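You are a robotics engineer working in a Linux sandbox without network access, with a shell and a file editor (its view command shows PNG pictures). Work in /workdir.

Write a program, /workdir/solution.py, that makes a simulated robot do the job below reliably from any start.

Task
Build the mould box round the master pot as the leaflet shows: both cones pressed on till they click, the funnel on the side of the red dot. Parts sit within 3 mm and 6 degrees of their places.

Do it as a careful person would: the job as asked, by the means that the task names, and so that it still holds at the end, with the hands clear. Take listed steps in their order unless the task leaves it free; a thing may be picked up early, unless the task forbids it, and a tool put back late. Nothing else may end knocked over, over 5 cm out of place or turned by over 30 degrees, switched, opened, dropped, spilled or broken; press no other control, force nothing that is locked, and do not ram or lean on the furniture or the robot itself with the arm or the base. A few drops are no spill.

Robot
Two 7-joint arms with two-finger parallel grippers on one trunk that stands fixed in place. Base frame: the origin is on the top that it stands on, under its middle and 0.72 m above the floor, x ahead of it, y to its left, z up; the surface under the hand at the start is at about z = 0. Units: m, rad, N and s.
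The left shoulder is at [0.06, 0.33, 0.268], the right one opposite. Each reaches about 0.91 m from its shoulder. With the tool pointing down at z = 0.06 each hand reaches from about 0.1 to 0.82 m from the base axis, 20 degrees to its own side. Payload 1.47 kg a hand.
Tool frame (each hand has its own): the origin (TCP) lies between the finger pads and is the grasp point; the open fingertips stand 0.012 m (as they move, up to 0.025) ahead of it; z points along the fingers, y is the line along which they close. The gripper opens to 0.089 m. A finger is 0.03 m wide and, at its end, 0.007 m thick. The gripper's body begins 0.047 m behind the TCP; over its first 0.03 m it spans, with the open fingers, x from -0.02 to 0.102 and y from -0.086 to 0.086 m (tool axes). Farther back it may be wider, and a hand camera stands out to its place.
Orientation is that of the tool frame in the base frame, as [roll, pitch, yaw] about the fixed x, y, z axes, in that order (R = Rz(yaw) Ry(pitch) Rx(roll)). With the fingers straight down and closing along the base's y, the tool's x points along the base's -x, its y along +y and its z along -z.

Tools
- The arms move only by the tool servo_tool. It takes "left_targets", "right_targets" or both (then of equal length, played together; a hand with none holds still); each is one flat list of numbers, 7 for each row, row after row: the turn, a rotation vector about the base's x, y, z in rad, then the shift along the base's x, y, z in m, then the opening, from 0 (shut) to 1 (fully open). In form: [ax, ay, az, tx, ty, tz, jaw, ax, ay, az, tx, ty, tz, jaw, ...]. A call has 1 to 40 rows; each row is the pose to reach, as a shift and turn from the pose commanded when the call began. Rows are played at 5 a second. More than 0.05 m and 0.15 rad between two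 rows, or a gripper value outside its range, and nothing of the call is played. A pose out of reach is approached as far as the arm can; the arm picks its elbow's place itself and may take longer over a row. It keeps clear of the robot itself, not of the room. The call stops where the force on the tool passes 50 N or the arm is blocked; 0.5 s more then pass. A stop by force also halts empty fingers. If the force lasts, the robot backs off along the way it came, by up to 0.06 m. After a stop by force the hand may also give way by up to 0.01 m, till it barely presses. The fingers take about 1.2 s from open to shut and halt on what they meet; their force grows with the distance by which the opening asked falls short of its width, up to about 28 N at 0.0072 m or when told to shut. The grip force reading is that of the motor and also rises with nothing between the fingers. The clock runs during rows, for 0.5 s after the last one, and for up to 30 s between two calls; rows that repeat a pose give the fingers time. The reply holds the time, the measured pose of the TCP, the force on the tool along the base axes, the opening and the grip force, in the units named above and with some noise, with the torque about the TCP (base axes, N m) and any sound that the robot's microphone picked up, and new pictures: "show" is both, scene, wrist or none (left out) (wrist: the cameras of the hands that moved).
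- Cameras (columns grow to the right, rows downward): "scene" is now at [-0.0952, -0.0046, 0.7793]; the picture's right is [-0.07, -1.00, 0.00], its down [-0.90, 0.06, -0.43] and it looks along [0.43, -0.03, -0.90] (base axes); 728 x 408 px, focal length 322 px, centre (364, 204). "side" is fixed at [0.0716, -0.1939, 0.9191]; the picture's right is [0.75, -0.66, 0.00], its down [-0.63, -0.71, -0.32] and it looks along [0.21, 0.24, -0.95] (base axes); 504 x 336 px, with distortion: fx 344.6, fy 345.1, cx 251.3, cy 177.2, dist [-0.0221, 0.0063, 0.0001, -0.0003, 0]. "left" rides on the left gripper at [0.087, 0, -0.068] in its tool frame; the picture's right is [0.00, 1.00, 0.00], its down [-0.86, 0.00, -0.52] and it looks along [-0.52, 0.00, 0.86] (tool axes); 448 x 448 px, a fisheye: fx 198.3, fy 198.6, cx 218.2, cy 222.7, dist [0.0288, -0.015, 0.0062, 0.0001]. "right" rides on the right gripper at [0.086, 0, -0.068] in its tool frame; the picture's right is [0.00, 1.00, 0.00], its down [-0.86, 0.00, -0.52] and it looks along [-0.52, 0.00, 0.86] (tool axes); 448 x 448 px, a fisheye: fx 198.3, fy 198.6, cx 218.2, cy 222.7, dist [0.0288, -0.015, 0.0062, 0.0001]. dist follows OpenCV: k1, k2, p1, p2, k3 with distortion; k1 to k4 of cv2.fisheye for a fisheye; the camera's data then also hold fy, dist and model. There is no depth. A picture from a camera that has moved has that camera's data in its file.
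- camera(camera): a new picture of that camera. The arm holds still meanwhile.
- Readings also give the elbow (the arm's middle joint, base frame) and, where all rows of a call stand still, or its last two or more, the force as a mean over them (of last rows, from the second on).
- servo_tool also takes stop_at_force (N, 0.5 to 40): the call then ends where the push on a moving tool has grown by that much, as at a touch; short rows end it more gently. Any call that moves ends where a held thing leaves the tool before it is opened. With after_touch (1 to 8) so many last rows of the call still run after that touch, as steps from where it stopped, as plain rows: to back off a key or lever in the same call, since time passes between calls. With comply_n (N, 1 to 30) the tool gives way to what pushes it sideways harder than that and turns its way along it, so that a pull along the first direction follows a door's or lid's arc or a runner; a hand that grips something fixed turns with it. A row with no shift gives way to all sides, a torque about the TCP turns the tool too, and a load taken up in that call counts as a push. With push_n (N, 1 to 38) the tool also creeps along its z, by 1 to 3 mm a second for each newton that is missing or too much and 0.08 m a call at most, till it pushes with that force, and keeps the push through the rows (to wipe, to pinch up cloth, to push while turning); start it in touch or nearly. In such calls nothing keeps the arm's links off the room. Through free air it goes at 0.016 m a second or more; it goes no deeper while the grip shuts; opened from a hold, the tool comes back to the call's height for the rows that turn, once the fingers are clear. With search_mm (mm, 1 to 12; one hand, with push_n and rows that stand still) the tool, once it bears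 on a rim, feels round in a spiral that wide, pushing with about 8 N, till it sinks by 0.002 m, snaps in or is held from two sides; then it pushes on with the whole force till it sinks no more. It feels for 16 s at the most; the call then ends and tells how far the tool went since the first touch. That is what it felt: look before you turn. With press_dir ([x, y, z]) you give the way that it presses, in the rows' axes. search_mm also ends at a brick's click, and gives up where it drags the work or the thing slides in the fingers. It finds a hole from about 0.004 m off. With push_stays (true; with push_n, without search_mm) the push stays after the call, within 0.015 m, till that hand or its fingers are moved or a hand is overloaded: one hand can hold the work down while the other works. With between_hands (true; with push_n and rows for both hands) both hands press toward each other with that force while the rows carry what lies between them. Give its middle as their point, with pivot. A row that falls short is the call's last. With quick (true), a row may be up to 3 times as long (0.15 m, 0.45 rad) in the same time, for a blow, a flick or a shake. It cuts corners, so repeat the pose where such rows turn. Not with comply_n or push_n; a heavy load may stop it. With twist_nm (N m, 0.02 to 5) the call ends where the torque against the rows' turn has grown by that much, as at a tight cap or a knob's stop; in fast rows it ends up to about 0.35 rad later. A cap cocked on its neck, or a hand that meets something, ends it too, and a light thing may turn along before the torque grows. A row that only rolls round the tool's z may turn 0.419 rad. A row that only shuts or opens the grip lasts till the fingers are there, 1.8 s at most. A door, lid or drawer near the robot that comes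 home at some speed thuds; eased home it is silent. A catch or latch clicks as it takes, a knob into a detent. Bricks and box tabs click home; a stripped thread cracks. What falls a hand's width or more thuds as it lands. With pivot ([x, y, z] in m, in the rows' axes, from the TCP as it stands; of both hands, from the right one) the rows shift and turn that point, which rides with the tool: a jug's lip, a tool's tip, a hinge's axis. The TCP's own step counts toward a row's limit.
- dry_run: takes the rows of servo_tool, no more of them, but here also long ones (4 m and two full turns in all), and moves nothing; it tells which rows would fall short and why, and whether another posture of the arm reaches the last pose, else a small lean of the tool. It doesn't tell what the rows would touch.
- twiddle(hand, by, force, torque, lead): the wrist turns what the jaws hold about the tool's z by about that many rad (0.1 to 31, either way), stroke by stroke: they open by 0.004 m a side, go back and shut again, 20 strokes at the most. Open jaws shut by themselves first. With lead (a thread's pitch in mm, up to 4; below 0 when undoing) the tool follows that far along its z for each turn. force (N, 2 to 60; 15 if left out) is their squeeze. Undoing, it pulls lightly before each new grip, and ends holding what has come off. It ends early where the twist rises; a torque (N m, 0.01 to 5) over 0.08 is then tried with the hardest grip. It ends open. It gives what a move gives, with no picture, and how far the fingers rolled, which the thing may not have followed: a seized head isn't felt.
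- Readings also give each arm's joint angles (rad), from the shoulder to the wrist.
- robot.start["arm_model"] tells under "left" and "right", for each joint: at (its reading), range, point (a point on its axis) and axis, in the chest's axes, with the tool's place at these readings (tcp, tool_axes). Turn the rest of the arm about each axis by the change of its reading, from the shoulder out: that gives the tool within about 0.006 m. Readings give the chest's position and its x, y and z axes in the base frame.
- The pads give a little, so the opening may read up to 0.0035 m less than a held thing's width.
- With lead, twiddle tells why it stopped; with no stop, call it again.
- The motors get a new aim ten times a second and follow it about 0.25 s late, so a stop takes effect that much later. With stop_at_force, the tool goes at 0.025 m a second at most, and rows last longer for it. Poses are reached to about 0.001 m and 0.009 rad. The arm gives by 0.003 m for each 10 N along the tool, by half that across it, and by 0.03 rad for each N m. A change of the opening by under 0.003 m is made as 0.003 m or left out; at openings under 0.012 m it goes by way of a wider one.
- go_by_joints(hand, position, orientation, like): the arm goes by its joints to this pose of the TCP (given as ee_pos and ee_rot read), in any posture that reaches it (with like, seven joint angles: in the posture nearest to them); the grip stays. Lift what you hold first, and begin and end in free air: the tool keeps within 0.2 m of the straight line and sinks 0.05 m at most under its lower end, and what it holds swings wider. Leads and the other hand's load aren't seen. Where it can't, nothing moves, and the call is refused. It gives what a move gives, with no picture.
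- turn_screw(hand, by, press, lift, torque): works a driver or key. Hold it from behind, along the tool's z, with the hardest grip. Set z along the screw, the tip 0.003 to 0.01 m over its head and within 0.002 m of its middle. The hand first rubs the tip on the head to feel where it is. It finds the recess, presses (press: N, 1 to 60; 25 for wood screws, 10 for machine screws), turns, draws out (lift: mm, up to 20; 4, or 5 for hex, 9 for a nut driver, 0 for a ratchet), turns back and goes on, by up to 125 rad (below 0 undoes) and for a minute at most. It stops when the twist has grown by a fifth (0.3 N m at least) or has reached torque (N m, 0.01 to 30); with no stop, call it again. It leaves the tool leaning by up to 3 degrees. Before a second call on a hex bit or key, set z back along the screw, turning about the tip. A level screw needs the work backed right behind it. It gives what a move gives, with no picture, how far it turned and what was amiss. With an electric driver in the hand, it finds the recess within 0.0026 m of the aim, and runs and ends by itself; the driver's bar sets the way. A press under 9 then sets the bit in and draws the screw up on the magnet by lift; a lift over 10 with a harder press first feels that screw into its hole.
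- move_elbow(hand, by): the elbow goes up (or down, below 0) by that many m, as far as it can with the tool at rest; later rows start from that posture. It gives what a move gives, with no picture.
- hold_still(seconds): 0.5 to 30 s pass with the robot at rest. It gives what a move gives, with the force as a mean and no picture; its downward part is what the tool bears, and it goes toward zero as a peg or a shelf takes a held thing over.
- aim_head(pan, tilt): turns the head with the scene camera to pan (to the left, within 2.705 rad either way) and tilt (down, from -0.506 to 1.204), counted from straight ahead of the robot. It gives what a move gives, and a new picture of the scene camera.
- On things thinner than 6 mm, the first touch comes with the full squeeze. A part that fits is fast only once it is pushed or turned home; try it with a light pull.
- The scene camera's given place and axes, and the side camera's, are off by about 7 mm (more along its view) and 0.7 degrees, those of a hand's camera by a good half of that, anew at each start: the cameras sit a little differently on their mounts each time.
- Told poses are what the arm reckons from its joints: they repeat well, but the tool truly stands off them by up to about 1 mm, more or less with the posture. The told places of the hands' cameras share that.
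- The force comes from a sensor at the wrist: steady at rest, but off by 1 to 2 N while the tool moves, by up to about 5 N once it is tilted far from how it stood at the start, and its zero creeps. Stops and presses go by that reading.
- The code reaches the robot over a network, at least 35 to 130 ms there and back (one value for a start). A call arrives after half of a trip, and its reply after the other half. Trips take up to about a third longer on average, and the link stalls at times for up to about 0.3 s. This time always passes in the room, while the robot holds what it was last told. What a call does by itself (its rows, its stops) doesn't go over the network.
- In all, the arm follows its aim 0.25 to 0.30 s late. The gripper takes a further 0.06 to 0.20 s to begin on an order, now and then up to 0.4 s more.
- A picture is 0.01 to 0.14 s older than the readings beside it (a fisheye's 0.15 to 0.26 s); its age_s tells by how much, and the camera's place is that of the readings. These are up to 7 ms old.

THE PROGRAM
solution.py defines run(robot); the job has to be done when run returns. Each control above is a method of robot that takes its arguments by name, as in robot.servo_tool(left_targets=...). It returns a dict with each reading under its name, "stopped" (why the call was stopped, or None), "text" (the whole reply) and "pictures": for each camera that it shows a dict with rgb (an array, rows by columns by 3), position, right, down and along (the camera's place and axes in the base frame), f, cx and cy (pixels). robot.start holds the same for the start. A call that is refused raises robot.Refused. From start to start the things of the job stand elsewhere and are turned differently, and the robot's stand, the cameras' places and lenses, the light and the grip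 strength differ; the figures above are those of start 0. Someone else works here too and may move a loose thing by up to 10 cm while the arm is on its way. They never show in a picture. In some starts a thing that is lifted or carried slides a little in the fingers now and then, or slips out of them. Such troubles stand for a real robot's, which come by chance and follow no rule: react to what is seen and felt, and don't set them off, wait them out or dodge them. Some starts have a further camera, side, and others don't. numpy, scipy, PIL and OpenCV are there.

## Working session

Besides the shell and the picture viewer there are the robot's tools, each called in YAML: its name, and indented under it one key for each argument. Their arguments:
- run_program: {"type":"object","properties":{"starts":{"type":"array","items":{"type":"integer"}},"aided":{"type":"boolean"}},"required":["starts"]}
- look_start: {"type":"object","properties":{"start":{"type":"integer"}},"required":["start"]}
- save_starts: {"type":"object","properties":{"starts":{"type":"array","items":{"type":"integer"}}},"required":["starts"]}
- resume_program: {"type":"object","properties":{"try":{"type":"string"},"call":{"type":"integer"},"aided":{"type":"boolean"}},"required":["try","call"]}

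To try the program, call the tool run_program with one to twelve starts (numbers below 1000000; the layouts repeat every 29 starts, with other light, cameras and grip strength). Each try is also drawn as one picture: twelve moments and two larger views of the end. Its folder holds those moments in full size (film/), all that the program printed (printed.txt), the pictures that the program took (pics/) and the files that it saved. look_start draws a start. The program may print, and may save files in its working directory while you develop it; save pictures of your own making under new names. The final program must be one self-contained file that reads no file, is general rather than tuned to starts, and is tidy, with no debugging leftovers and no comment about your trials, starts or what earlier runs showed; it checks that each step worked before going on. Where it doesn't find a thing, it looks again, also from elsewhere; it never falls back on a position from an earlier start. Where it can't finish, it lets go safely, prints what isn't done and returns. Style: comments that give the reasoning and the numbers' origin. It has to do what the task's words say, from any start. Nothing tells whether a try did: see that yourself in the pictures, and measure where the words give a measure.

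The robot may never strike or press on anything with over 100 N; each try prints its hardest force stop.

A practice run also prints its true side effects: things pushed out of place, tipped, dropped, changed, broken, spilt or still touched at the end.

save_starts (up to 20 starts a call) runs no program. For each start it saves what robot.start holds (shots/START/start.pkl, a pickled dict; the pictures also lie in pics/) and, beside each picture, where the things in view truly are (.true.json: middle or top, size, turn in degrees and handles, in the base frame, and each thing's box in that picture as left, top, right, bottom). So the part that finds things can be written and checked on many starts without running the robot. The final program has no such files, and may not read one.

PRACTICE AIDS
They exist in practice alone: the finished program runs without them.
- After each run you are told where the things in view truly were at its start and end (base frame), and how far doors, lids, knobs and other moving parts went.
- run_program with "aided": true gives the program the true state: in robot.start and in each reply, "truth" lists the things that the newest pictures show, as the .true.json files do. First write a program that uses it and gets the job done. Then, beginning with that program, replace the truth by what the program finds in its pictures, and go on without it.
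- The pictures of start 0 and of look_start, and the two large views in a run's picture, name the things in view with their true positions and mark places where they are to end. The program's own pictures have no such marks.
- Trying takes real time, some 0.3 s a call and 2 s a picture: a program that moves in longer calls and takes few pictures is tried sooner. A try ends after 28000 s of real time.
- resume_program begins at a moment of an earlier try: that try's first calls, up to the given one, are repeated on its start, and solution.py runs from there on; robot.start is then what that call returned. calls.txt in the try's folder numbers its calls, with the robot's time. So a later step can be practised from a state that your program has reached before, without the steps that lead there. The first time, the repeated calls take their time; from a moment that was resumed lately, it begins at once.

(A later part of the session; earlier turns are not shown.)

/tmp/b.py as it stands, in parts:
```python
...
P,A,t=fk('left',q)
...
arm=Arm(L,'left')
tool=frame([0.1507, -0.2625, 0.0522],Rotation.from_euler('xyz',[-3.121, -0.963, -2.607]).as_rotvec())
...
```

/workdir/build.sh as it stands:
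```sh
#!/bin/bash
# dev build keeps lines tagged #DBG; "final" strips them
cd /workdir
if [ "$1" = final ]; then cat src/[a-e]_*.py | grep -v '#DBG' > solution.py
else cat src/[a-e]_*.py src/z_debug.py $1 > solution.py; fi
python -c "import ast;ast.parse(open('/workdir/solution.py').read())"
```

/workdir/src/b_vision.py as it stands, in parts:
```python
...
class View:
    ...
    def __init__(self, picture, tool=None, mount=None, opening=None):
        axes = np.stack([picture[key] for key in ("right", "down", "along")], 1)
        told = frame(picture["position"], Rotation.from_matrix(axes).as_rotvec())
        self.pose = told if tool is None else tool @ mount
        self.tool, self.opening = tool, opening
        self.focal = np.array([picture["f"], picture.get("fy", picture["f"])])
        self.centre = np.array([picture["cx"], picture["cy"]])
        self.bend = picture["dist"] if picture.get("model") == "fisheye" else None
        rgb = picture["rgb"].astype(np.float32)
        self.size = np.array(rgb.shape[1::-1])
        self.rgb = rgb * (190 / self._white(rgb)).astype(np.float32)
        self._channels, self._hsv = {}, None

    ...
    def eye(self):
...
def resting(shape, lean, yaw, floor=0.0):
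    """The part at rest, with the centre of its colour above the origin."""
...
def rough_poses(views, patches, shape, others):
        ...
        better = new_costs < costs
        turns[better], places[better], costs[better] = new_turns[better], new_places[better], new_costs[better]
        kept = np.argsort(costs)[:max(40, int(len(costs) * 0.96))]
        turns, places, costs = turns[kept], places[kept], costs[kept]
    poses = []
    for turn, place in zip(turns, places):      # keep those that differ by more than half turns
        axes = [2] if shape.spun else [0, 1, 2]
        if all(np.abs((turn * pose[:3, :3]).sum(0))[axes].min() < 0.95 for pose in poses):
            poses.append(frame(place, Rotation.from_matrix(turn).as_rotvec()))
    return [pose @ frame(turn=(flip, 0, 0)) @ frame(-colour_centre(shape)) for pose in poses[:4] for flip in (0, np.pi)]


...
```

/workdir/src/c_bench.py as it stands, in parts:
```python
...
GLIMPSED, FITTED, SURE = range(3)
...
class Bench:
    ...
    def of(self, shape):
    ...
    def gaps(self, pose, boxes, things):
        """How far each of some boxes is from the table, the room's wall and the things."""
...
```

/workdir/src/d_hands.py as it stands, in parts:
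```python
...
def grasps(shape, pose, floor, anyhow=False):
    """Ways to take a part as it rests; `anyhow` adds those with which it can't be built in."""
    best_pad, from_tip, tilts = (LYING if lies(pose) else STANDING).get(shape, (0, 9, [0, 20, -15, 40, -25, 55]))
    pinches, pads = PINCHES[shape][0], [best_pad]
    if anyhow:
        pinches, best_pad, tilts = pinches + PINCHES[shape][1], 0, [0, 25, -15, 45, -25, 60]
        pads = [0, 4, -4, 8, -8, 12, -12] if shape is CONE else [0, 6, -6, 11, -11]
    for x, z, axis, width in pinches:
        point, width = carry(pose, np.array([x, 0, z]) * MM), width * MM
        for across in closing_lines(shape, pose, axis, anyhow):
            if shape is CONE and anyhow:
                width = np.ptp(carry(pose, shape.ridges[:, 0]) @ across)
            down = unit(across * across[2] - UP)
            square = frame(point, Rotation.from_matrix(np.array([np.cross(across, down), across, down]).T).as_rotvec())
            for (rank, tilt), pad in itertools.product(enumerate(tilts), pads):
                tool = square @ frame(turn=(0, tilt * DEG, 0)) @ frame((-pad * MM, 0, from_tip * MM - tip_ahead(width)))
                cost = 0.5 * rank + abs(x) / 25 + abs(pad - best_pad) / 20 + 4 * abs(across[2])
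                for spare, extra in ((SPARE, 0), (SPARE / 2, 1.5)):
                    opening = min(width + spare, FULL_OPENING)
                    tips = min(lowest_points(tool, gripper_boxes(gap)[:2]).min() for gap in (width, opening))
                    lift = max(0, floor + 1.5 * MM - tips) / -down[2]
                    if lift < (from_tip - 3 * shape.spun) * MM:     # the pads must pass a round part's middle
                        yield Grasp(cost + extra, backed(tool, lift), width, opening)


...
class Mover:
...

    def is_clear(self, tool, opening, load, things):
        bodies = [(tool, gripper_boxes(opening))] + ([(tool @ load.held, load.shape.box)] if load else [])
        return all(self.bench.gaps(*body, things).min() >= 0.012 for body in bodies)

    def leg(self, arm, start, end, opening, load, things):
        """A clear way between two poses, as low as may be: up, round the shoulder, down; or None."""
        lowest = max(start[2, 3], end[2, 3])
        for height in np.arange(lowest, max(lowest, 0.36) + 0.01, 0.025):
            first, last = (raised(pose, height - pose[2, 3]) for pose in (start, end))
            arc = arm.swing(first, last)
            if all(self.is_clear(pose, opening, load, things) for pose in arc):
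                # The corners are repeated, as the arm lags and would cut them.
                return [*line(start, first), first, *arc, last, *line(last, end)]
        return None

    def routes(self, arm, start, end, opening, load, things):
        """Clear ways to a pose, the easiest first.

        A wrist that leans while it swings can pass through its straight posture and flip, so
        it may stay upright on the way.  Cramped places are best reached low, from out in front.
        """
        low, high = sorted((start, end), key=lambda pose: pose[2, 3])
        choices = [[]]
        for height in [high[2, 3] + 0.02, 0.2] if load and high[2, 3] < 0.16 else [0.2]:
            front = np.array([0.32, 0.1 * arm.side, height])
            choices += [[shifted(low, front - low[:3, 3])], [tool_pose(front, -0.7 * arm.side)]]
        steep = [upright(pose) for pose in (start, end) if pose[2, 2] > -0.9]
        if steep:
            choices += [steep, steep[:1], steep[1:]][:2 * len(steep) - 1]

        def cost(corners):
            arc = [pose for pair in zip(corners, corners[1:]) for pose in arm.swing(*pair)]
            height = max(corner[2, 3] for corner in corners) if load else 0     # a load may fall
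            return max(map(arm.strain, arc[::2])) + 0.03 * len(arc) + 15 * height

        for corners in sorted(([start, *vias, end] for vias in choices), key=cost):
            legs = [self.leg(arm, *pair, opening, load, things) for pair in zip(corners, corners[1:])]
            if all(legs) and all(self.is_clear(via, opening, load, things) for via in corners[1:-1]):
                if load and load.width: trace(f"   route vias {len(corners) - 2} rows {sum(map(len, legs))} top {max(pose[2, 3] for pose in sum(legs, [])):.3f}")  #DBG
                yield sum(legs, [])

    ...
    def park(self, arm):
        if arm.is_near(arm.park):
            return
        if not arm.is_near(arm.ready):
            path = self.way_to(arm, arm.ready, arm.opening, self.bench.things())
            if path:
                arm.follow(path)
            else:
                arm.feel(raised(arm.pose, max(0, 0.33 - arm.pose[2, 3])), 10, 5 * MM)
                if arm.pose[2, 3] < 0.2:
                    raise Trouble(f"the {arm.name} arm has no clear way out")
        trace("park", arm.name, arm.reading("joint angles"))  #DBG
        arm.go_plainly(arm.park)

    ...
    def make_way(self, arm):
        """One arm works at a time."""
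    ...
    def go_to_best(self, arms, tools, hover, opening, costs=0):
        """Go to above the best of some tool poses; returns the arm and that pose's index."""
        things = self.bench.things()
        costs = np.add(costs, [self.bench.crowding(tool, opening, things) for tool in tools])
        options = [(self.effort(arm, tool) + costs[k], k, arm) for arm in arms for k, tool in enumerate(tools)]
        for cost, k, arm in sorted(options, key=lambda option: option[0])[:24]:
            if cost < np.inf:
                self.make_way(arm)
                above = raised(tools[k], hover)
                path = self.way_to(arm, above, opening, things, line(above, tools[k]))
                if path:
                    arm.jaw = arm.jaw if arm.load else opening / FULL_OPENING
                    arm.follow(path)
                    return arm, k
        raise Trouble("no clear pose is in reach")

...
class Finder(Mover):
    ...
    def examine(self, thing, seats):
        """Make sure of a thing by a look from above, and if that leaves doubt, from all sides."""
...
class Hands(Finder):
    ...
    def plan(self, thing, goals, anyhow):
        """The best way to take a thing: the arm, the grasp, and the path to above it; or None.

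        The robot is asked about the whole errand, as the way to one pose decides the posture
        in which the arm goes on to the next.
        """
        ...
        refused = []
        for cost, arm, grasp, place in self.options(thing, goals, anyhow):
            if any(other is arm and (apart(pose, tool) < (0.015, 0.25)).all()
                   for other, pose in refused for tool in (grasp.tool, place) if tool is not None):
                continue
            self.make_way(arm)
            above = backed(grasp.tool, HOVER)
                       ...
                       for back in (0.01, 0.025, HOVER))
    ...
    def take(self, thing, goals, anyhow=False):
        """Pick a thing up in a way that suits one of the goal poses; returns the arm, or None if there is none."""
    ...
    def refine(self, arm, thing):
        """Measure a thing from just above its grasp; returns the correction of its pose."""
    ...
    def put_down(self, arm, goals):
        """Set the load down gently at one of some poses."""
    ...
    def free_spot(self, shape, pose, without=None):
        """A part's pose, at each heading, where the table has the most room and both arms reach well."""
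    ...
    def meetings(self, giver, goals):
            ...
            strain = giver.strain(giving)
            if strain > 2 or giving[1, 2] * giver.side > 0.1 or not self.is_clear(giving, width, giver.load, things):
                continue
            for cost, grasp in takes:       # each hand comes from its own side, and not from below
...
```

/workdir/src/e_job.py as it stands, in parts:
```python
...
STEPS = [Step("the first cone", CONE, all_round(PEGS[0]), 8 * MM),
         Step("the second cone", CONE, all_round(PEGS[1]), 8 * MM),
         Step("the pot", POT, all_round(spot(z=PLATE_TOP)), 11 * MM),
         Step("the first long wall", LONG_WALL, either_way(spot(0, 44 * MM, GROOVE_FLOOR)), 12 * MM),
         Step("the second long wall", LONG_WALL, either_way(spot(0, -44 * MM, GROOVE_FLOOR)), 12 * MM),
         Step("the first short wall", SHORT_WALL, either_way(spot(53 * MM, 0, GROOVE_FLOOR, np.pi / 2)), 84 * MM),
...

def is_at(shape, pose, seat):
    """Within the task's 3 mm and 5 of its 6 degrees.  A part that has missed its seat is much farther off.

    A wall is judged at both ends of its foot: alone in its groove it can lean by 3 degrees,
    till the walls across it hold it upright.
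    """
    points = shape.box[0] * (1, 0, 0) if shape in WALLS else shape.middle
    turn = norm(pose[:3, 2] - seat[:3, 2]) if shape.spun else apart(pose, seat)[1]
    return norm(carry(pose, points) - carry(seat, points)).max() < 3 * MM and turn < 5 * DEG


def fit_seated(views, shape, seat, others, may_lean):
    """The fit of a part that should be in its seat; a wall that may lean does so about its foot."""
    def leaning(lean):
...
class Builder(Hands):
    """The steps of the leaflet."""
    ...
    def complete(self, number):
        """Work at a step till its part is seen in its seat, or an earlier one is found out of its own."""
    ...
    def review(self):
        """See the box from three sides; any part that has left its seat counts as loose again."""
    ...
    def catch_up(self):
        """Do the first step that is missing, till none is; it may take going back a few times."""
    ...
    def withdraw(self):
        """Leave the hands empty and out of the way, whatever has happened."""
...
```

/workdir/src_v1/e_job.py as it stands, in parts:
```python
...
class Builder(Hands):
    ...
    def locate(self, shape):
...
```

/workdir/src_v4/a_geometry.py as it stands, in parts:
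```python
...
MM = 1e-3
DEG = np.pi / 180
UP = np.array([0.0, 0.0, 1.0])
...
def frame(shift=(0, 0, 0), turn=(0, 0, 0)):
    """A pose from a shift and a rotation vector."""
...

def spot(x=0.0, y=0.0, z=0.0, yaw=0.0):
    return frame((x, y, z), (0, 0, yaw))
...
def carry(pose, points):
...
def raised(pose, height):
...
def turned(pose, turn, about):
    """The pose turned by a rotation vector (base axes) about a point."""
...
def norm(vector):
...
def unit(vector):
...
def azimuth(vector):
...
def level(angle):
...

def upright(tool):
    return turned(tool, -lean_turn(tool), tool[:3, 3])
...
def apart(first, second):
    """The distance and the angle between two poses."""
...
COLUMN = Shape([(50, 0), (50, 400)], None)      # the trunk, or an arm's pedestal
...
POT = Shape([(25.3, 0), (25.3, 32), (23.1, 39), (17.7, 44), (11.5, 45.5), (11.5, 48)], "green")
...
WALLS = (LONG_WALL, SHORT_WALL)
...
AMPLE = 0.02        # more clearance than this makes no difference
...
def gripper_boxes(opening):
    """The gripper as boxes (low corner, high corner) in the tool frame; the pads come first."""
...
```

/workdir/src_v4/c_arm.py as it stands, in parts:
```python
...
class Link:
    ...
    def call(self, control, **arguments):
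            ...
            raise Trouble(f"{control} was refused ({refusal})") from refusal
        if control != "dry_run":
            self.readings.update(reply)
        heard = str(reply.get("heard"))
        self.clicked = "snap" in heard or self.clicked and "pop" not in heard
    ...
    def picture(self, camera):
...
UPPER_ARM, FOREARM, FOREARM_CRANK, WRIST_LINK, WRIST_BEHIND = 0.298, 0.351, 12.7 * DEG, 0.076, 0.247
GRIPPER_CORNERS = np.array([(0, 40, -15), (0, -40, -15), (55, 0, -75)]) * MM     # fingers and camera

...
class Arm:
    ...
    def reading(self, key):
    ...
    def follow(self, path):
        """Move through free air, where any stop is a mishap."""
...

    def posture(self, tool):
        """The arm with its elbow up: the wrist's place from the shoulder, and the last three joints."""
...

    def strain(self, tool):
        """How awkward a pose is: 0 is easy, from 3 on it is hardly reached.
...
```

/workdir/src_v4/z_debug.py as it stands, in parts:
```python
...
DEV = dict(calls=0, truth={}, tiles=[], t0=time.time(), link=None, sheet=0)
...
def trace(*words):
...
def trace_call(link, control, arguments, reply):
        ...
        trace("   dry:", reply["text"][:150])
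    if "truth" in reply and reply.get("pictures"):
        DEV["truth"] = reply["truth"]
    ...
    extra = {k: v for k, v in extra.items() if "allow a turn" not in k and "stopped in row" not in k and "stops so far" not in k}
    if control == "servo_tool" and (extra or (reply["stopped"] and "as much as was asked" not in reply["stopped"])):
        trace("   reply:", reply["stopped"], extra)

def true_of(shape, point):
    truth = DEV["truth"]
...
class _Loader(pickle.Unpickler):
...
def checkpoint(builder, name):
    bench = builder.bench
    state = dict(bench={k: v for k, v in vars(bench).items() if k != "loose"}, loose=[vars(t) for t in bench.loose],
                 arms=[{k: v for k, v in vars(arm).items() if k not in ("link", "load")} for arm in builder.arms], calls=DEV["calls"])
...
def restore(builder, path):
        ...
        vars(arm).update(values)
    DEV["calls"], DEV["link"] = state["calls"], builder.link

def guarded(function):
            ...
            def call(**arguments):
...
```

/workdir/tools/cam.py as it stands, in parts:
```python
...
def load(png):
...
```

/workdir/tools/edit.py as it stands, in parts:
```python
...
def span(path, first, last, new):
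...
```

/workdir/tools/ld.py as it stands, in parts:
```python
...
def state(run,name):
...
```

View /workdir/view/m.png

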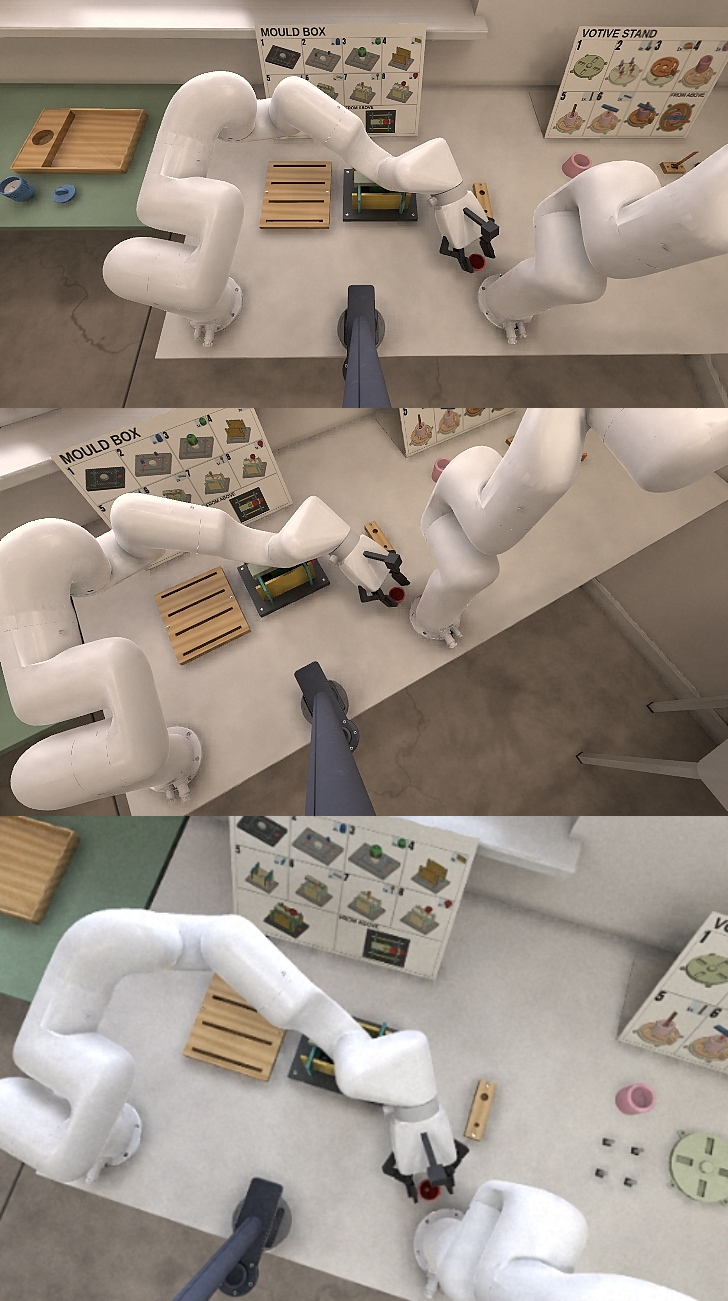

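```bash
cd /workdir && cp -r src src_v5 && cat > /tmp/e.py <<'EOF'
from tools.edit import *
sub('a_geometry.py', '''def spot(x=0.0''', '''def from_axes(x, y, z, origin):
    return np.vstack([np.column_stack([x, y, z, origin]), (0, 0, 0, 1)])


def spot(x=0.0''')
sub('b_vision.py', '''        axes = np.stack([picture[key] for key in ("right", "down", "along")], 1)
        told = frame(picture["position"], Rotation.from_matrix(axes).as_rotvec())
''', '''        told = from_axes(*(picture[key] for key in ("right", "down", "along", "position")))
''')
sub('b_vision.py', "poses.append(frame(place, Rotation.from_matrix(turn).as_rotvec()))", "poses.append(from_axes(*turn.T, place))")
sub('d_hands.py', "square = frame(point, Rotation.from_matrix(np.array([np.cross(across, down), across, down]).T).as_rotvec())", "square = from_axes(np.cross(across, down), across, down, point)")
sub('c_arm.py', '''GRIPPER_CORNERS = ''', '''FOREARM_BOXES = np.array([((-90, -45, -130), (90, 45, 45)),         # the fork that holds the wrist
                          ((-50, -50, -350), (50, 50, -130))]) * MM
GRIPPER_CORNERS = ''')
span('c_arm.py', '    def posture(self, tool):', '    def strain(self, tool):', '''    def forearm(self, tool, sunk=False):
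        """The forearm's frame, with the elbow up: x along the wrist's hinge, z along the arm.

        Left to the servo, the elbow sinks to where a leaning tool leans, sparing the wrist its twist.
        """
        fingers = tool[:3, 2]
        up = -fingers if sunk else UP
        wrist = last_joint = carry(tool, -UP * WRIST_BEHIND) - self.shoulder
        for _ in range(3):
            reach, out = norm(wrist), unit(wrist)
            cosine = (reach ** 2 + FOREARM ** 2 - UPPER_ARM ** 2) / (2 * reach * FOREARM)
            dip = np.arccos(np.clip(cosine, -1, 1)) + FOREARM_CRANK
            along = out * np.cos(dip) - unit(up - (up @ out) * out) * np.sin(dip)
            wrist = last_joint - WRIST_LINK * unit(along - (along @ fingers) * fingers)
        hinge = unit(np.cross(along, fingers))
        return from_axes(hinge, np.cross(along, hinge), along, self.shoulder + wrist)

    def posture(self, tool):
        """The arm with its elbow up: the wrist's place from the shoulder, and the last three joints."""
        hinge, _, along, wrist = self.forearm(tool)[:3].T
        wrist = wrist - self.shoulder
        elbow = level(azimuth(wrist) + np.pi / 2)
        twist = np.arctan2(np.cross(elbow, hinge) @ along, elbow @ hinge)
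        return wrist, twist, np.arccos(np.clip(along @ tool[:3, 2], -1, 1)), azimuth(along @ tool[:3, :3])

''')
EOF
python3 /tmp/e.py && ./build.sh exp/full.py && cat >> /tmp/b.py <<'EOF'
print(arm.forearm(tool).round(3)); print(arm.forearm(tool,True).round(3))
b=state('036_start92','built9')
things=[t for t in b.things() if t[0] is not COLUMN]
real=from_axes(A[5],np.cross(-A[4],A[5]),-A[4],P[4])
for p in (real,arm.forearm(tool),arm.forearm(tool,True)): print(b.gaps(p,FOREARM_BOXES,things),b.gaps(raised(p,-.008),FOREARM_BOXES,things),b.gaps(raised(p,.052),FOREARM_BOXES,things))
import json
f=sorted(glob.glob('runs/036_start92/pics/*scene.json'))[0]; j=json.load(open(f)); print(j)
EOF
python3 /tmp/b.py | tail -16
```

```text
 [ 0.7   0.44  0.57]]
[ 0.15017493 -0.26269481  0.05201206]
along 0.02077410079216076 across 0.09104328391748742 hinge 0.09103791784390448 third 0.0007876409304114521
[ 0.26798904 -0.12491553  0.2368586 ] [np.float64(-1.2520734273791916), np.float64(1.029290643482686), np.float64(-2.359617747531737)] 1.2153686398207975
[[-0.025  0.966  0.257  0.268]
 [ 0.809  0.171 -0.562 -0.125]
 [-0.587  0.193 -0.786  0.237]
 [ 0.     0.     0.     1.   ]]
[[ 0.443  0.842 -0.309  0.28 ]
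 [ 0.366 -0.485 -0.795 -0.092]
 [-0.819  0.238 -0.522  0.198]
 [ 0.     0.     0.     1.   ]]
[-0.00407943  0.02      ] [-0.0106393  0.02     ] [0.02 0.02]
[0.02 0.02] [0.02 0.02] [0.02 0.02]
[0.00656194 0.02      ] [0.00001256 0.02      ] [0.02 0.02]
{'position': [-0.0928, 0.0002, 0.7811], 'right': [0.0038, -1.0, 0.0], 'down': [-0.8892, -0.0034, -0.4575], 'along': [0.4575, 0.0017, -0.8892], 'f': 337.1, 'cx': 364.0, 'cy': 204.0, 'age_s': 0.082}
```

```bash
cd /workdir && cat > /tmp/e.py <<'EOF'
from tools.edit import *
sub('d_hands.py', '''    def is_clear(self, tool, opening, load, things):
        bodies = [(tool, gripper_boxes(opening))] + ([(tool @ load.held, load.shape.box)] if load else [])
        return all(self.bench.gaps(*body, things).min() >= 0.012 for body in bodies)
''', '''    def is_clear(self, arm, tool, opening, load, things):
        """Whether an arm may pass through a pose."""
        bodies = [(tool, gripper_boxes(opening))] + ([(tool @ load.held, load.shape.box)] if load else [])
        return (all(self.bench.gaps(*body, things).min() >= 0.012 for body in bodies)
                and self.forearm_has_room(arm, tool, sunk=True))

    def forearm_has_room(self, arm, tool, sunk=False):
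        """Only behind a leaning tool does the forearm come down among the things of the table."""
        if not leans(tool):
            return True
        things = [thing for thing in self.bench.things() if thing[0] is not COLUMN]
        return self.bench.gaps(arm.forearm(tool, sunk), FOREARM_BOXES, things).min() >= AMPLE

    def approach(self, arm, path, tool):
        """Follow a path to above a pose, and lift the elbow if the forearm would touch something there."""
        arm.follow(path)
        if not self.forearm_has_room(arm, tool, sunk=True):
            trace("ELBOW", arm.reading("elbow"), arm.reading("joint angles"))  #DBG
            self.link.call("move_elbow", hand=arm.name, by=UPPER_ARM)
            trace("   now", arm.reading("elbow"), arm.reading("joint angles"), self.link.readings["text"][-200:])  #DBG
''')
sub('d_hands.py', "if all(self.is_clear(pose, opening, load, things) for pose in arc):", "if all(self.is_clear(arm, pose, opening, load, things) for pose in arc):")
sub('d_hands.py', "all(self.is_clear(via, opening, load, things) for via in corners[1:-1])", "all(self.is_clear(arm, via, opening, load, things) for via in corners[1:-1])")
sub('d_hands.py', "if pose[2, 2] > -0.9]", "if leans(pose)]")
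sub('d_hands.py', '''            if strain > 2 or giving[1, 2] * giver.side > 0.1 or not self.is_clear(giving, width, giver.load, things):
''', '''            if (strain > 2 or giving[1, 2] * giver.side > 0.1
                    or not self.is_clear(giver, giving, width, giver.load, things)):
''')
sub('a_geometry.py', '''def upright(tool):''', '''def leans(tool):
    return tool[2, 2] > -np.cos(25 * DEG)


def upright(tool):''')
sub('d_hands.py', '''            if cost < np.inf:
                self.make_way(arm)''', '''            if cost < np.inf and self.forearm_has_room(arm, tools[k]):
                self.make_way(arm)''')
sub('d_hands.py', '''                    arm.follow(path)
                    return arm, k''', '''                    self.approach(arm, path, tools[k])
                    return arm, k''')
sub('d_hands.py', '''            if any(other is arm and (apart(pose, tool) < (0.015, 0.25)).all()
                   for other, pose in refused for tool in (grasp.tool, place) if tool is not None):
                continue
''', '''            ends = [tool for tool in (grasp.tool, place) if tool is not None]
            if (any(other is arm and (apart(pose, tool) < (0.015, 0.25)).all()
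                    for other, pose in refused for tool in ends)
                    or not all(self.forearm_has_room(arm, tool) for tool in ends)):
                continue
''')
sub('d_hands.py', '''        arm.follow(path)
        tool = self.refine(arm, thing) @ grasp.tool''', '''        self.approach(arm, path, grasp.tool)
        tool = self.refine(arm, thing) @ grasp.tool''')
sub('z_debug.py', '''def true_of(''', '''def watch_forearm(link, reply):
    builder = DEV.get("builder")
    if not builder or "left_joint angles" not in reply:
        return
    things = [thing for thing in builder.bench.things() if thing[0] is not COLUMN]
    for name in ("left", "right"):
        m = DEV.setdefault("model", link.robot.start.get("arm_model"))
        if not m:
            return
        m, T, pts, axes = m[name], np.eye(4), [], []
        for at, p, a, v in zip(m["at"], m["point"], m["axis"], reply[f"{name}_joint angles"]):
            pts.append(carry(T, np.array(p)) + [0, 0, 0.268])
            axes.append(T[:3, :3] @ np.array(a))
            T = T @ turned(np.eye(4), np.array(a) * (v - at), np.array(p))
        gap = builder.bench.gaps(from_axes(axes[5], np.cross(-axes[4], axes[5]), -axes[4], pts[4]), FOREARM_BOXES, things)
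        if gap.min() < AMPLE:
            trace("   FOREARM", name, np.round(gap * 1000), np.round(pts[4] * 1000))


def true_of(''')
sub('z_debug.py', '''    if "truth" in reply and reply.get("pictures"):''', '''    if control != "dry_run":
        watch_forearm(link, reply)
    if "truth" in reply and reply.get("pictures"):''')
sub('z_debug.py', '''    bench = builder.bench
    state = dict(''', '''    bench, DEV["builder"] = builder.bench, builder
    state = dict(''')
sub('z_debug.py', '''    DEV["calls"], DEV["link"] = state["calls"], builder.link''', '''    DEV["calls"], DEV["link"], DEV["builder"] = state["calls"], builder.link, builder''')
sub('z_debug.py', '''if control == "servo_tool" and (extra''', '''if control in ("servo_tool", "go_by_joints", "move_elbow") and (extra''')
EOF
python3 /tmp/e.py; cat exp/r2.py; grep -n CHECKPOINT runs/036_start92/log.txt | tail -3
```

```text
def run(robot):
    b = Builder(robot)
    restore(b, "/workdir/runs/031_start18/state_built3.pkl")
    for arm in b.arms: arm.aim = None
    b.arms[0].jaw = b.arms[0].opening / FULL_OPENING
    b.arms[1].jaw = b.arms[1].opening / FULL_OPENING
    wall = min(b.bench.of(LONG_WALL), key=lambda t: norm(t.centre - b.bench.plate[:3, 3]))
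    b.bench.loose.remove(wall)
    b.bench.built[3] = LONG_WALL, STEPS[3].seats[0]
    for n in (4, 5, 6):
        b.complete(n)
run = guarded(run)
185:[406 502s] CHECKPOINT built8 real 584s
201:[440 542s] CHECKPOINT built9 real 619s
231:[485 600s] CHECKPOINT built10 real 675s
```

```bash
cd /workdir && cat > exp/r3.py <<'EOF'
def run(robot):
    b = Builder(robot)
    DEV["model"] = pickle.load(open("/workdir/shots/0/start.pkl", "rb"))["arm_model"]
    restore(b, "/workdir/runs/036_start92/state_built9.pkl")
    b.catch_up()
    b.review()
    b.withdraw()
    print(b.missing)
run = guarded(run)
EOF
ls shots | head -3; ./build.sh exp/r3.py
```

```text
0
1
10
```

resume_program:
  try: "036_start92"
  call: 440
  aided: true

```text
start 92: the program ran to its end; ended at 625 s after 54 calls; force stops 0; side effects: none; picture: runs/038_start92/film.png
truly, at the start (base frame, m): master pot middle [0.285, -0.229, 0.024], turned 58.0 degrees; long wall middle [0.257, 0.165, 0.046], turned -90.0 degrees; short wall middle [0.367, 0.165, 0.046], turned -90.0 degrees; long wall middle [0.312, 0.165, 0.046], turned -90.0 degrees; short wall middle [0.422, 0.165, 0.046], turned -90.0 degrees; pouring bridge middle [0.433, -0.207, 0.012], turned -92.0 degrees; weight pin middle [0.396, -0.344, 0.01], turned -2.0 degrees; small funnel middle [0.141, -0.266, 0.021], turned 56.0 degrees; register cone middle [0.323, 0.063, 0.007], turned -20.0 degrees; register cone middle [0.572, -0.225, 0.007], turned 42.0 degrees; mould box leaflet middle [0.622, 0.045, 0.128], turned -88.0 degrees; votive mould middle [0.417, -0.59, 0.025], turned 90.0 degrees; votive stand leaflet middle [0.621, -0.75, 0.128], turned -90.0 degrees
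truly, at the end (base frame, m): master pot middle [0.336, -0.05, 0.04], turned 82.0 degrees; long wall middle [0.293, -0.05, 0.046], turned -90.0 degrees; short wall middle [0.337, -0.103, 0.046], turned 180.0 degrees; long wall middle [0.381, -0.05, 0.046], turned -90.0 degrees; short wall middle [0.337, 0.003, 0.046], turned 180.0 degrees; pouring bridge middle [0.337, -0.049, 0.084], turned -90.0 degrees; weight pin middle [0.337, -0.048, 0.094], turned -8.0 degrees; small funnel middle [0.337, -0.086, 0.104], turned 98.0 degrees; register cone middle [0.364, -0.086, 0.026], turned 144.0 degrees; register cone middle [0.31, -0.014, 0.026], turned -65.0 degrees
[]
finished, real 443s
```

```bash
cd /workdir && grep -v "dry:" runs/038_start92/log.txt | cut -c1-330 | head -40
```

```text
[440 542s] ===== the funnel
[442 548s] park right [ 0.651 -0.703 -0.449  2.283 -0.281  1.515  0.312]
[448 562s]    fit sure: x [-0.   0.  -0.  -0.  -0.   9.3] swell -0.1 merit 0.94 n 60
[448 562s] map HOLDER[ 312 -321] l0 y-180 g1 | FUNNEL[ 142 -266] l0 y3 g2 e[1 0 0] ; all: FH
[448 562s]    168 picks
[453 562s] plan left cost 5.7 pick [ 152 -259   44] h-147 t55 open 56 place [340 -74 128] h-105 t55 refused 1
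[454 568s] ELBOW [0.326  0.241  0.3671] [ 0.145  1.166  1.22   1.923 -0.155  0.569 -1.45 ]
[455 570s]    reply: None {'left hand out of reach, approached as far as the arm can': 'row 1'}
[455 570s]    now [0.193  0.1691 0.481 ] [ 0.775  0.611  0.435  1.85   1.005  0.874 -2.176] 2, 1.552, 0.002, 1.452, 0.005]
right_elbow: [0.044, -0.421, 0.551]
chest position: [0.0001, -0.0, 0.2681]
chest axes: [[1.0, 0.0, 0.0], [0.0, 1.0, 0.0], [0.0, 0.0, 1.0]]
head pan, tilt: [0.003, 1.096]
[457 571s]    fit found: x [ 0.8  0.6 -0.  -0.   0.   0. ] swell -0.0 merit 0.98 n 48
[464 580s] gripped 39.6 of 40; off [-0.1 -0.8 -0.4] F [-0.2 -0.3  1. ]
[465 581s]    route vias 0 rows 13 top 0.181
[469 585s]    fit held: x [ 0.8  0.   0.  -0.1 -1.  -0.9  0. ] swell -0.1 merit 0.81 n 48
[469 585s]    fit plate: x [-1.4  0.1  0.3  1.3 -0.8  1.4] swell -0.2 merit 0.60 n 87
[472 587s]    fit held: x [ 0.8  0.   0.  -0.1 -0.  -0.8  0. ] swell -0.0 merit 0.86 n 48
[472 587s]    fit plate: x [-1.2  0.2  0.7 -0.6 -2.1 -1.1] swell -0.5 merit 0.60 n 106
[474 593s] DEPTH FUNNEL 3 N [ 0.4 -0.4 -0.9]
[479 597s]    fit seated: x [ 0.4  1.3 -0.1 -2.1  0.8  0. ] swell 0.1 merit 0.86 n 48
[479 597s]    foot [ 1.2  0.7 -0.   1.2  0.7 -0.1] 1
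[479 597s] CHECKPOINT built10 real 427s
[491 616s]    fit final: x [-0.2 -0.4  0.3  5.   1.8 -1.2] swell -0.3 merit 0.74 n 180
[491 616s]    fit final: x [-0.  -0.5  0.2  3.5 -1.8  0.4] swell -0.3 merit 0.74 n 176
[491 616s]    fit final: x [-0.1 -0.5 -0.5 -4.1  3.  -1.4] swell -0.1 merit 0.67 n 123
[491 616s]    fit final: x [ 0.4  0.   0.  -1.9 -1.3 -1.3] swell -0.1 merit 0.78 n 145
[491 616s]    fit final: x [-0.1  0.8  0.3  3.  -0.3 -1.9] swell 0.1 merit 0.85 n 194
[491 616s]    fit final: x [ 0.1  1.2  0.1 -3.7  0.2  0. ] swell -0.7 merit 0.77 n 126
[491 616s]    fit final: x [ 0.1 -0.1 -0.3  2.1 -0.1 -0. ] swell -0.1 merit 0.76 n 177
[493 622s] park left [ 0.014 -0.611 -0.01   2.295 -0.003  1.457  0.007]
[494 625s] SPENT {'dry_run': 5, 'n_dry_run': 12, 'servo_tool': 37, 'n_servo_tool': 30, 'go_by_joints': 5, 'n_go_by_joints': 3, 'camera': 5, 'n_camera': 8, 'move_elbow': 1, 'n_move_elbow': 1} cpu 4 real 443
```

```bash
cd /workdir && cat > /tmp/e.py <<'EOF'
from tools.edit import *
span('e_job.py', 'def is_at(', 'def fit_seated(', '''def is_at(shape, pose, seat):
    """Within the task's 3 mm and 5 of its 6 degrees; a part that has missed its seat is much farther off.

    Alone in its groove a wall can lean by 3 degrees, till the walls across it hold it upright.
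    So for a wall it is enough that both ends of its foot are in place.
    """
    marks = [shape.middle, *([shape.box[0] * (1, 0, 0)] if shape in WALLS else [])]
    offset = min(norm(carry(pose, points) - carry(seat, points)).max() for points in marks)
    turn = norm(pose[:3, 2] - seat[:3, 2]) if shape.spun else apart(pose, seat)[1]
    return offset < 3 * MM and turn < 5 * DEG


''')
EOF
python3 /tmp/e.py; grep -h "CHECKPOINT built2" runs/036_start8[79]/log.txt runs/036_start95/log.txt
cat > exp/r4.py <<'EOF'
def run(robot):
    b = Builder(robot)
    DEV["model"] = pickle.load(open("/workdir/shots/0/start.pkl", "rb"))["arm_model"]
    restore(b, "/workdir/runs/036_start87/state_built2.pkl")
    thing = b.examine(b.locate(POT), [])
    arm = b.take(thing, [b.bench.plate @ s for s in STEPS[2].seats])
    goals = [raised(p, 0.004) for p in b.free_spot(POT, resting(POT, 72, 0))]
    b.put_down(arm, goals)
    b.link.call("hold_still", seconds=3)
    b.bench.tumbled.add(POT)
    for t in b.bench.of(POT): t.grade = GLIMPSED
    trace("NOW RECOVER")
    b.complete(2)
    b.withdraw()
    print(b.missing)
run = guarded(run)
EOF
./build.sh exp/r4.py
```

```text
[145 203s] CHECKPOINT built2 real 252s
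[148 201s] CHECKPOINT built2 real 286s
[152 230s] CHECKPOINT built2 real 292s
```

resume_program:
  try: "036_start87"
  call: 145
  aided: true

```text
start 87: the program ran to its end; ended at 220 s after 12 calls; force stops 0; side effects: mb master is still touched; picture: runs/039_start87/film.png
truly, at the start (base frame, m): master pot middle [0.454, -0.089, 0.024], turned 87.0 degrees; long wall middle [0.257, 0.215, 0.046], turned -90.0 degrees; short wall middle [0.367, 0.215, 0.046], turned -90.0 degrees; long wall middle [0.312, 0.215, 0.046], turned -90.0 degrees; short wall middle [0.422, 0.215, 0.046], turned -90.0 degrees; pouring bridge middle [0.138, -0.078, 0.012], turned 133.0 degrees; weight pin middle [0.281, -0.202, 0.01], turned 63.0 degrees; small funnel middle [0.253, -0.311, 0.021], turned -108.0 degrees; register cone middle [0.308, -0.133, 0.007], turned 166.0 degrees; register cone middle [0.39, -0.147, 0.007], turned 33.0 degrees; mould box leaflet middle [0.635, -0.001, 0.128], turned -91.0 degrees
truly, at the end (base frame, m): master pot middle [0.454, -0.089, 0.064], turned 87.0 degrees; long wall middle [0.257, 0.215, 0.046], turned -90.0 degrees; short wall middle [0.367, 0.215, 0.046], turned -90.0 degrees; long wall middle [0.312, 0.215, 0.046], turned -90.0 degrees; short wall middle [0.422, 0.215, 0.046], turned -90.0 degrees; pouring bridge middle [0.138, -0.078, 0.012], turned 133.0 degrees; weight pin middle [0.281, -0.202, 0.01], turned 63.0 degrees; small funnel middle [0.253, -0.311, 0.021], turned -108.0 degrees; register cone middle [0.364, -0.036, 0.026], turned -66.0 degrees; register cone middle [0.31, 0.036, 0.026], turned -50.0 degrees; mould box leaflet middle [0.635, -0.001, 0.128], turned -91.0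 degrees; sliding pin middle [0.327, -0.515, 0.016], turned -83.0 degrees
                 ~~~~~~~~~~~~~~~^^^^^^^^^^^^^^^^^^^^^^^^^^^^^^^^^^^^^^^^^^^^^^^^^^^^^^^^^^^^^
  File "solution.py", line 1476, in go_to_best
    raise Trouble("no clear pose is in reach")
<run_path>.Trouble: no clear pose is in reach
```

```bash
cd /workdir && python3 - <<'EOF'
p='/workdir/exp/r4.py'
s=open(p).read()
s=s.replace('''    arm = b.take(thing, [b.bench.plate @ s for s in STEPS[2].seats])
    goals = [raised(p, 0.004) for p in b.free_spot(POT, resting(POT, 72, 0))]
''','''    goals = [raised(p, 0.012) for p in b.free_spot(POT, resting(POT, 88, 0), thing)]
    arm = b.take(thing, goals)
''')
open(p,'w').write(s)
EOF
./build.sh exp/r4.py
```

```text
(no output)
```

resume_program:
  try: "036_start87"
  call: 145
  aided: true

```text
start 87: the program ran to its end; ended at 407 s after 101 calls; force stops 0; side effects: none; picture: runs/040_start87/film.png
truly, at the start (base frame, m): master pot middle [0.454, -0.089, 0.024], turned 87.0 degrees; long wall middle [0.257, 0.215, 0.046], turned -90.0 degrees; short wall middle [0.367, 0.215, 0.046], turned -90.0 degrees; long wall middle [0.312, 0.215, 0.046], turned -90.0 degrees; short wall middle [0.422, 0.215, 0.046], turned -90.0 degrees; pouring bridge middle [0.138, -0.078, 0.012], turned 133.0 degrees; weight pin middle [0.281, -0.202, 0.01], turned 63.0 degrees; small funnel middle [0.253, -0.311, 0.021], turned -108.0 degrees; register cone middle [0.308, -0.133, 0.007], turned 166.0 degrees; register cone middle [0.39, -0.147, 0.007], turned 33.0 degrees; mould box leaflet middle [0.635, -0.001, 0.128], turned -91.0 degrees
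truly, at the end (base frame, m): master pot middle [0.336, 0.0, 0.04], turned 153.0 degrees; long wall middle [0.257, 0.215, 0.046], turned -90.0 degrees; short wall middle [0.367, 0.215, 0.046], turned -90.0 degrees; long wall middle [0.312, 0.215, 0.046], turned -90.0 degrees; short wall middle [0.422, 0.215, 0.046], turned -90.0 degrees; pouring bridge middle [0.138, -0.078, 0.012], turned 133.0 degrees; weight pin middle [0.284, -0.198, 0.01], turned 60.0 degrees; small funnel middle [0.253, -0.311, 0.021], turned -108.0 degrees; register cone middle [0.364, -0.036, 0.026], turned -66.0 degrees; register cone middle [0.31, 0.036, 0.026], turned -50.0 degrees
[3, 4, 5, 6, 7, 8, 9]
finished, real 294s
```

```bash
cd /workdir && grep -v "dry:" runs/040_start87/log.txt | cut -c1-220 | head -70
```

```text
[145 203s]    432 picks
[147 203s] plan right cost 8.1 pick [451 -88  37] h170 t-15 open 67 place [164  48  42] h104 t73 refused 0
[148 213s]    FOREARM right [20.  0.] [ 330. -125.  323.]
[149 214s]    FOREARM right [20.  1.] [ 330. -125.  323.]
[150 214s]    fit found: x [ 0.2 -0.6 -0.  -0.   0.  -0. ] swell -0.0 merit 0.74 n 106
[151 215s]    FOREARM right [20. -1.] [ 330. -124.  322.]
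[152 218s]    FOREARM right [ 20. -75.] [ 323. -116.  262.]
[153 218s]    FOREARM right [ 20. -72.] [ 327. -116.  265.]
[154 219s]    FOREARM right [ 20. -74.] [ 324. -116.  263.]
[155 220s]    FOREARM right [ 20. -74.] [ 324. -116.  263.]
[156 221s]    FOREARM right [ 20. -78.] [ 324. -116.  260.]
[157 223s]    FOREARM right [ 20. -78.] [ 324. -114.  260.]
[157 223s] gripped 50.8 of 51; off [0.9 0.5 0.2] F [-0.2  0.6 -0.3]
[158 224s]    FOREARM right [ 20. -25.] [ 327. -120.  300.]
[158 224s]    route vias 1 rows 31 top 0.102
[160 232s]    FOREARM right [-14. -41.] [ 172. -204.  120.]
[160 232s] ELBOW [ 0.3139 -0.4852  0.2739] [ 2.459 -1.433 -2.29   2.854 -0.721 -0.314 -1.141]
[161 233s]    FOREARM right [ -91. -237.] [ 204. -208.   74.]
[161 233s]    reply: None {'right hand out of reach, approached as far as the arm can': 'row 1'}
[161 233s]    now [ 0.3389 -0.3361  0.3712] [ 3.023 -1.063 -2.604  2.693 -1.281 -0.845 -0.365] and out of reach, approached as far as the arm can: row 1
chest position: [-0.0, -0.0001, 0.2679]
chest axes: [[1.0, 0.0001, 0.0], [-0.0001, 1.0, 0.0], [0.0, 0.0, 1.0]]
head pan, tilt: [-0.152, 1.105]
[162 235s]    FOREARM right [ -91. -219.] [ 201. -208.   71.]
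[162 235s]    reply: stopped in row 7 (right hand): the arm was blocked (forearm on something outside); the commanded pose is now the measured one {'the right forearm leant on something, up to 54 N': '', 'hardest press o
[162 235s] put down True [ 3.4  0.5 13.2]
[163 237s]    FOREARM right [ -91. -219.] [ 201. -207.   71.]
[163 237s]    reply: None {'the right forearm leant on something, up to 5 N': '', 'hardest press of base, trunk or arm so far': '46 N'}
[164 238s]    FOREARM right [ -66. -189.] [ 208. -206.   94.]
[164 238s]    reply: None {'hardest press of base, trunk or arm so far': '46 N'}
[165 239s]    FOREARM right [ -30. -152.] [ 212. -206.  127.]
[165 239s]    reply: None {'hardest press of base, trunk or arm so far': '46 N'}
[166 240s]    FOREARM right [ -31. -152.] [ 213. -205.  126.]
[166 240s]    reply: None {'hardest press of base, trunk or arm so far': '46 N'}
[167 240s] map FUNNEL[ 253 -314] l0 y12 g1 e[ 0 -3  0] | HOLDER[ 311 -270] l0 y-180 g1 | PIN[ 279 -204] l90 y-23 g1 e[-5 -6  0] | BRIDGE[137 -79] l0 y133 g1 e[-1 -1  0] | POT[168  30] l0 y-167 g0 ; all: BFHPP
[168 243s]    FOREARM right [ -31. -152.] [ 213. -205.  126.]
[168 243s] NOW RECOVER
[168 243s] ===== the pot
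[168 243s] unwind right [ 2.637 -1.082 -2.288  2.791 -1.276 -0.529 -0.365]
[170 252s]    FOREARM right [20. 11.] [ 413. -385.  577.]
[170 252s]    reply: None {'hardest press of base, trunk or arm so far': '46 N'}
[170 252s] park right [ 1.363  0.696 -2.046  1.918 -2.529 -1.585  2.354]
[171 258s]    reply: None {'hardest press of base, trunk or arm so far': '46 N'}
[172 261s]    reply: None {'hardest press of base, trunk or arm so far': '46 N'}
[174 267s]    FOREARM right [20.  6.] [ 128. -101.  333.]
[174 267s]    reply: None {'hardest press of base, trunk or arm so far': '46 N'}
[175 268s]    FOREARM right [20.  4.] [ 127. -102.  333.]
[175 268s]    reply: None {'hardest press of base, trunk or arm so far': '46 N'}
[176 268s] map POT[174  18] l0 y147 g0 | BRIDGE[138 -79] l0 y133 g1 e[ 0 -1  0] ; all: BFHPP
[178 272s]    FOREARM right [20. -2.] [159. -60. 353.]
[178 272s]    reply: None {'hardest press of base, trunk or arm so far': '46 N'}
[179 272s]    FOREARM right [20. -2.] [160. -60. 353.]
[179 272s]    reply: None {'hardest press of base, trunk or arm so far': '46 N'}
[182 276s]    reply: None {'hardest press of base, trunk or arm so far': '46 N'}
[183 277s]    reply: None {'hardest press of base, trunk or arm so far': '46 N'}
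[186 282s]    FOREARM right [20.  5.] [111. -42. 353.]
[186 282s]    reply: None {'hardest press of base, trunk or arm so far': '46 N'}
[187 283s]    FOREARM right [20.  5.] [111. -43. 353.]
[187 283s]    reply: None {'hardest press of base, trunk or arm so far': '46 N'}
[188 283s]    tumbled: [0.3  0.54] [173  22  48] h146 t0
[188 283s]    fit tumbled: x [ -0.3   0.9  -9.   92.8  42.6 -13.2] swell -0.2 merit 0.54 n 368
[188 283s] map POT[173  22] l179 y50 g2 e[0 0 0] ; all: BFHPP
[188 283s]    448 picks
[188 283s] no plan: refused 0
[188 283s]    2054 picks
[188 283s] unwind right [ 0.223 -0.325  1.107  2.58   0.424  0.756  1.138]
[190 304s]    reply: None {'hardest press of base, trunk or arm so far': '46 N'}
[190 304s] park right [ 0.077 -0.609 -0.056  2.293 -0.031  1.461  0.035]
[191 308s]    reply: None {'hardest press of base, trunk or arm so far': '46 N'}
[192 311s]    reply: None {'hardest press of base, trunk or arm so far': '46 N'}
```

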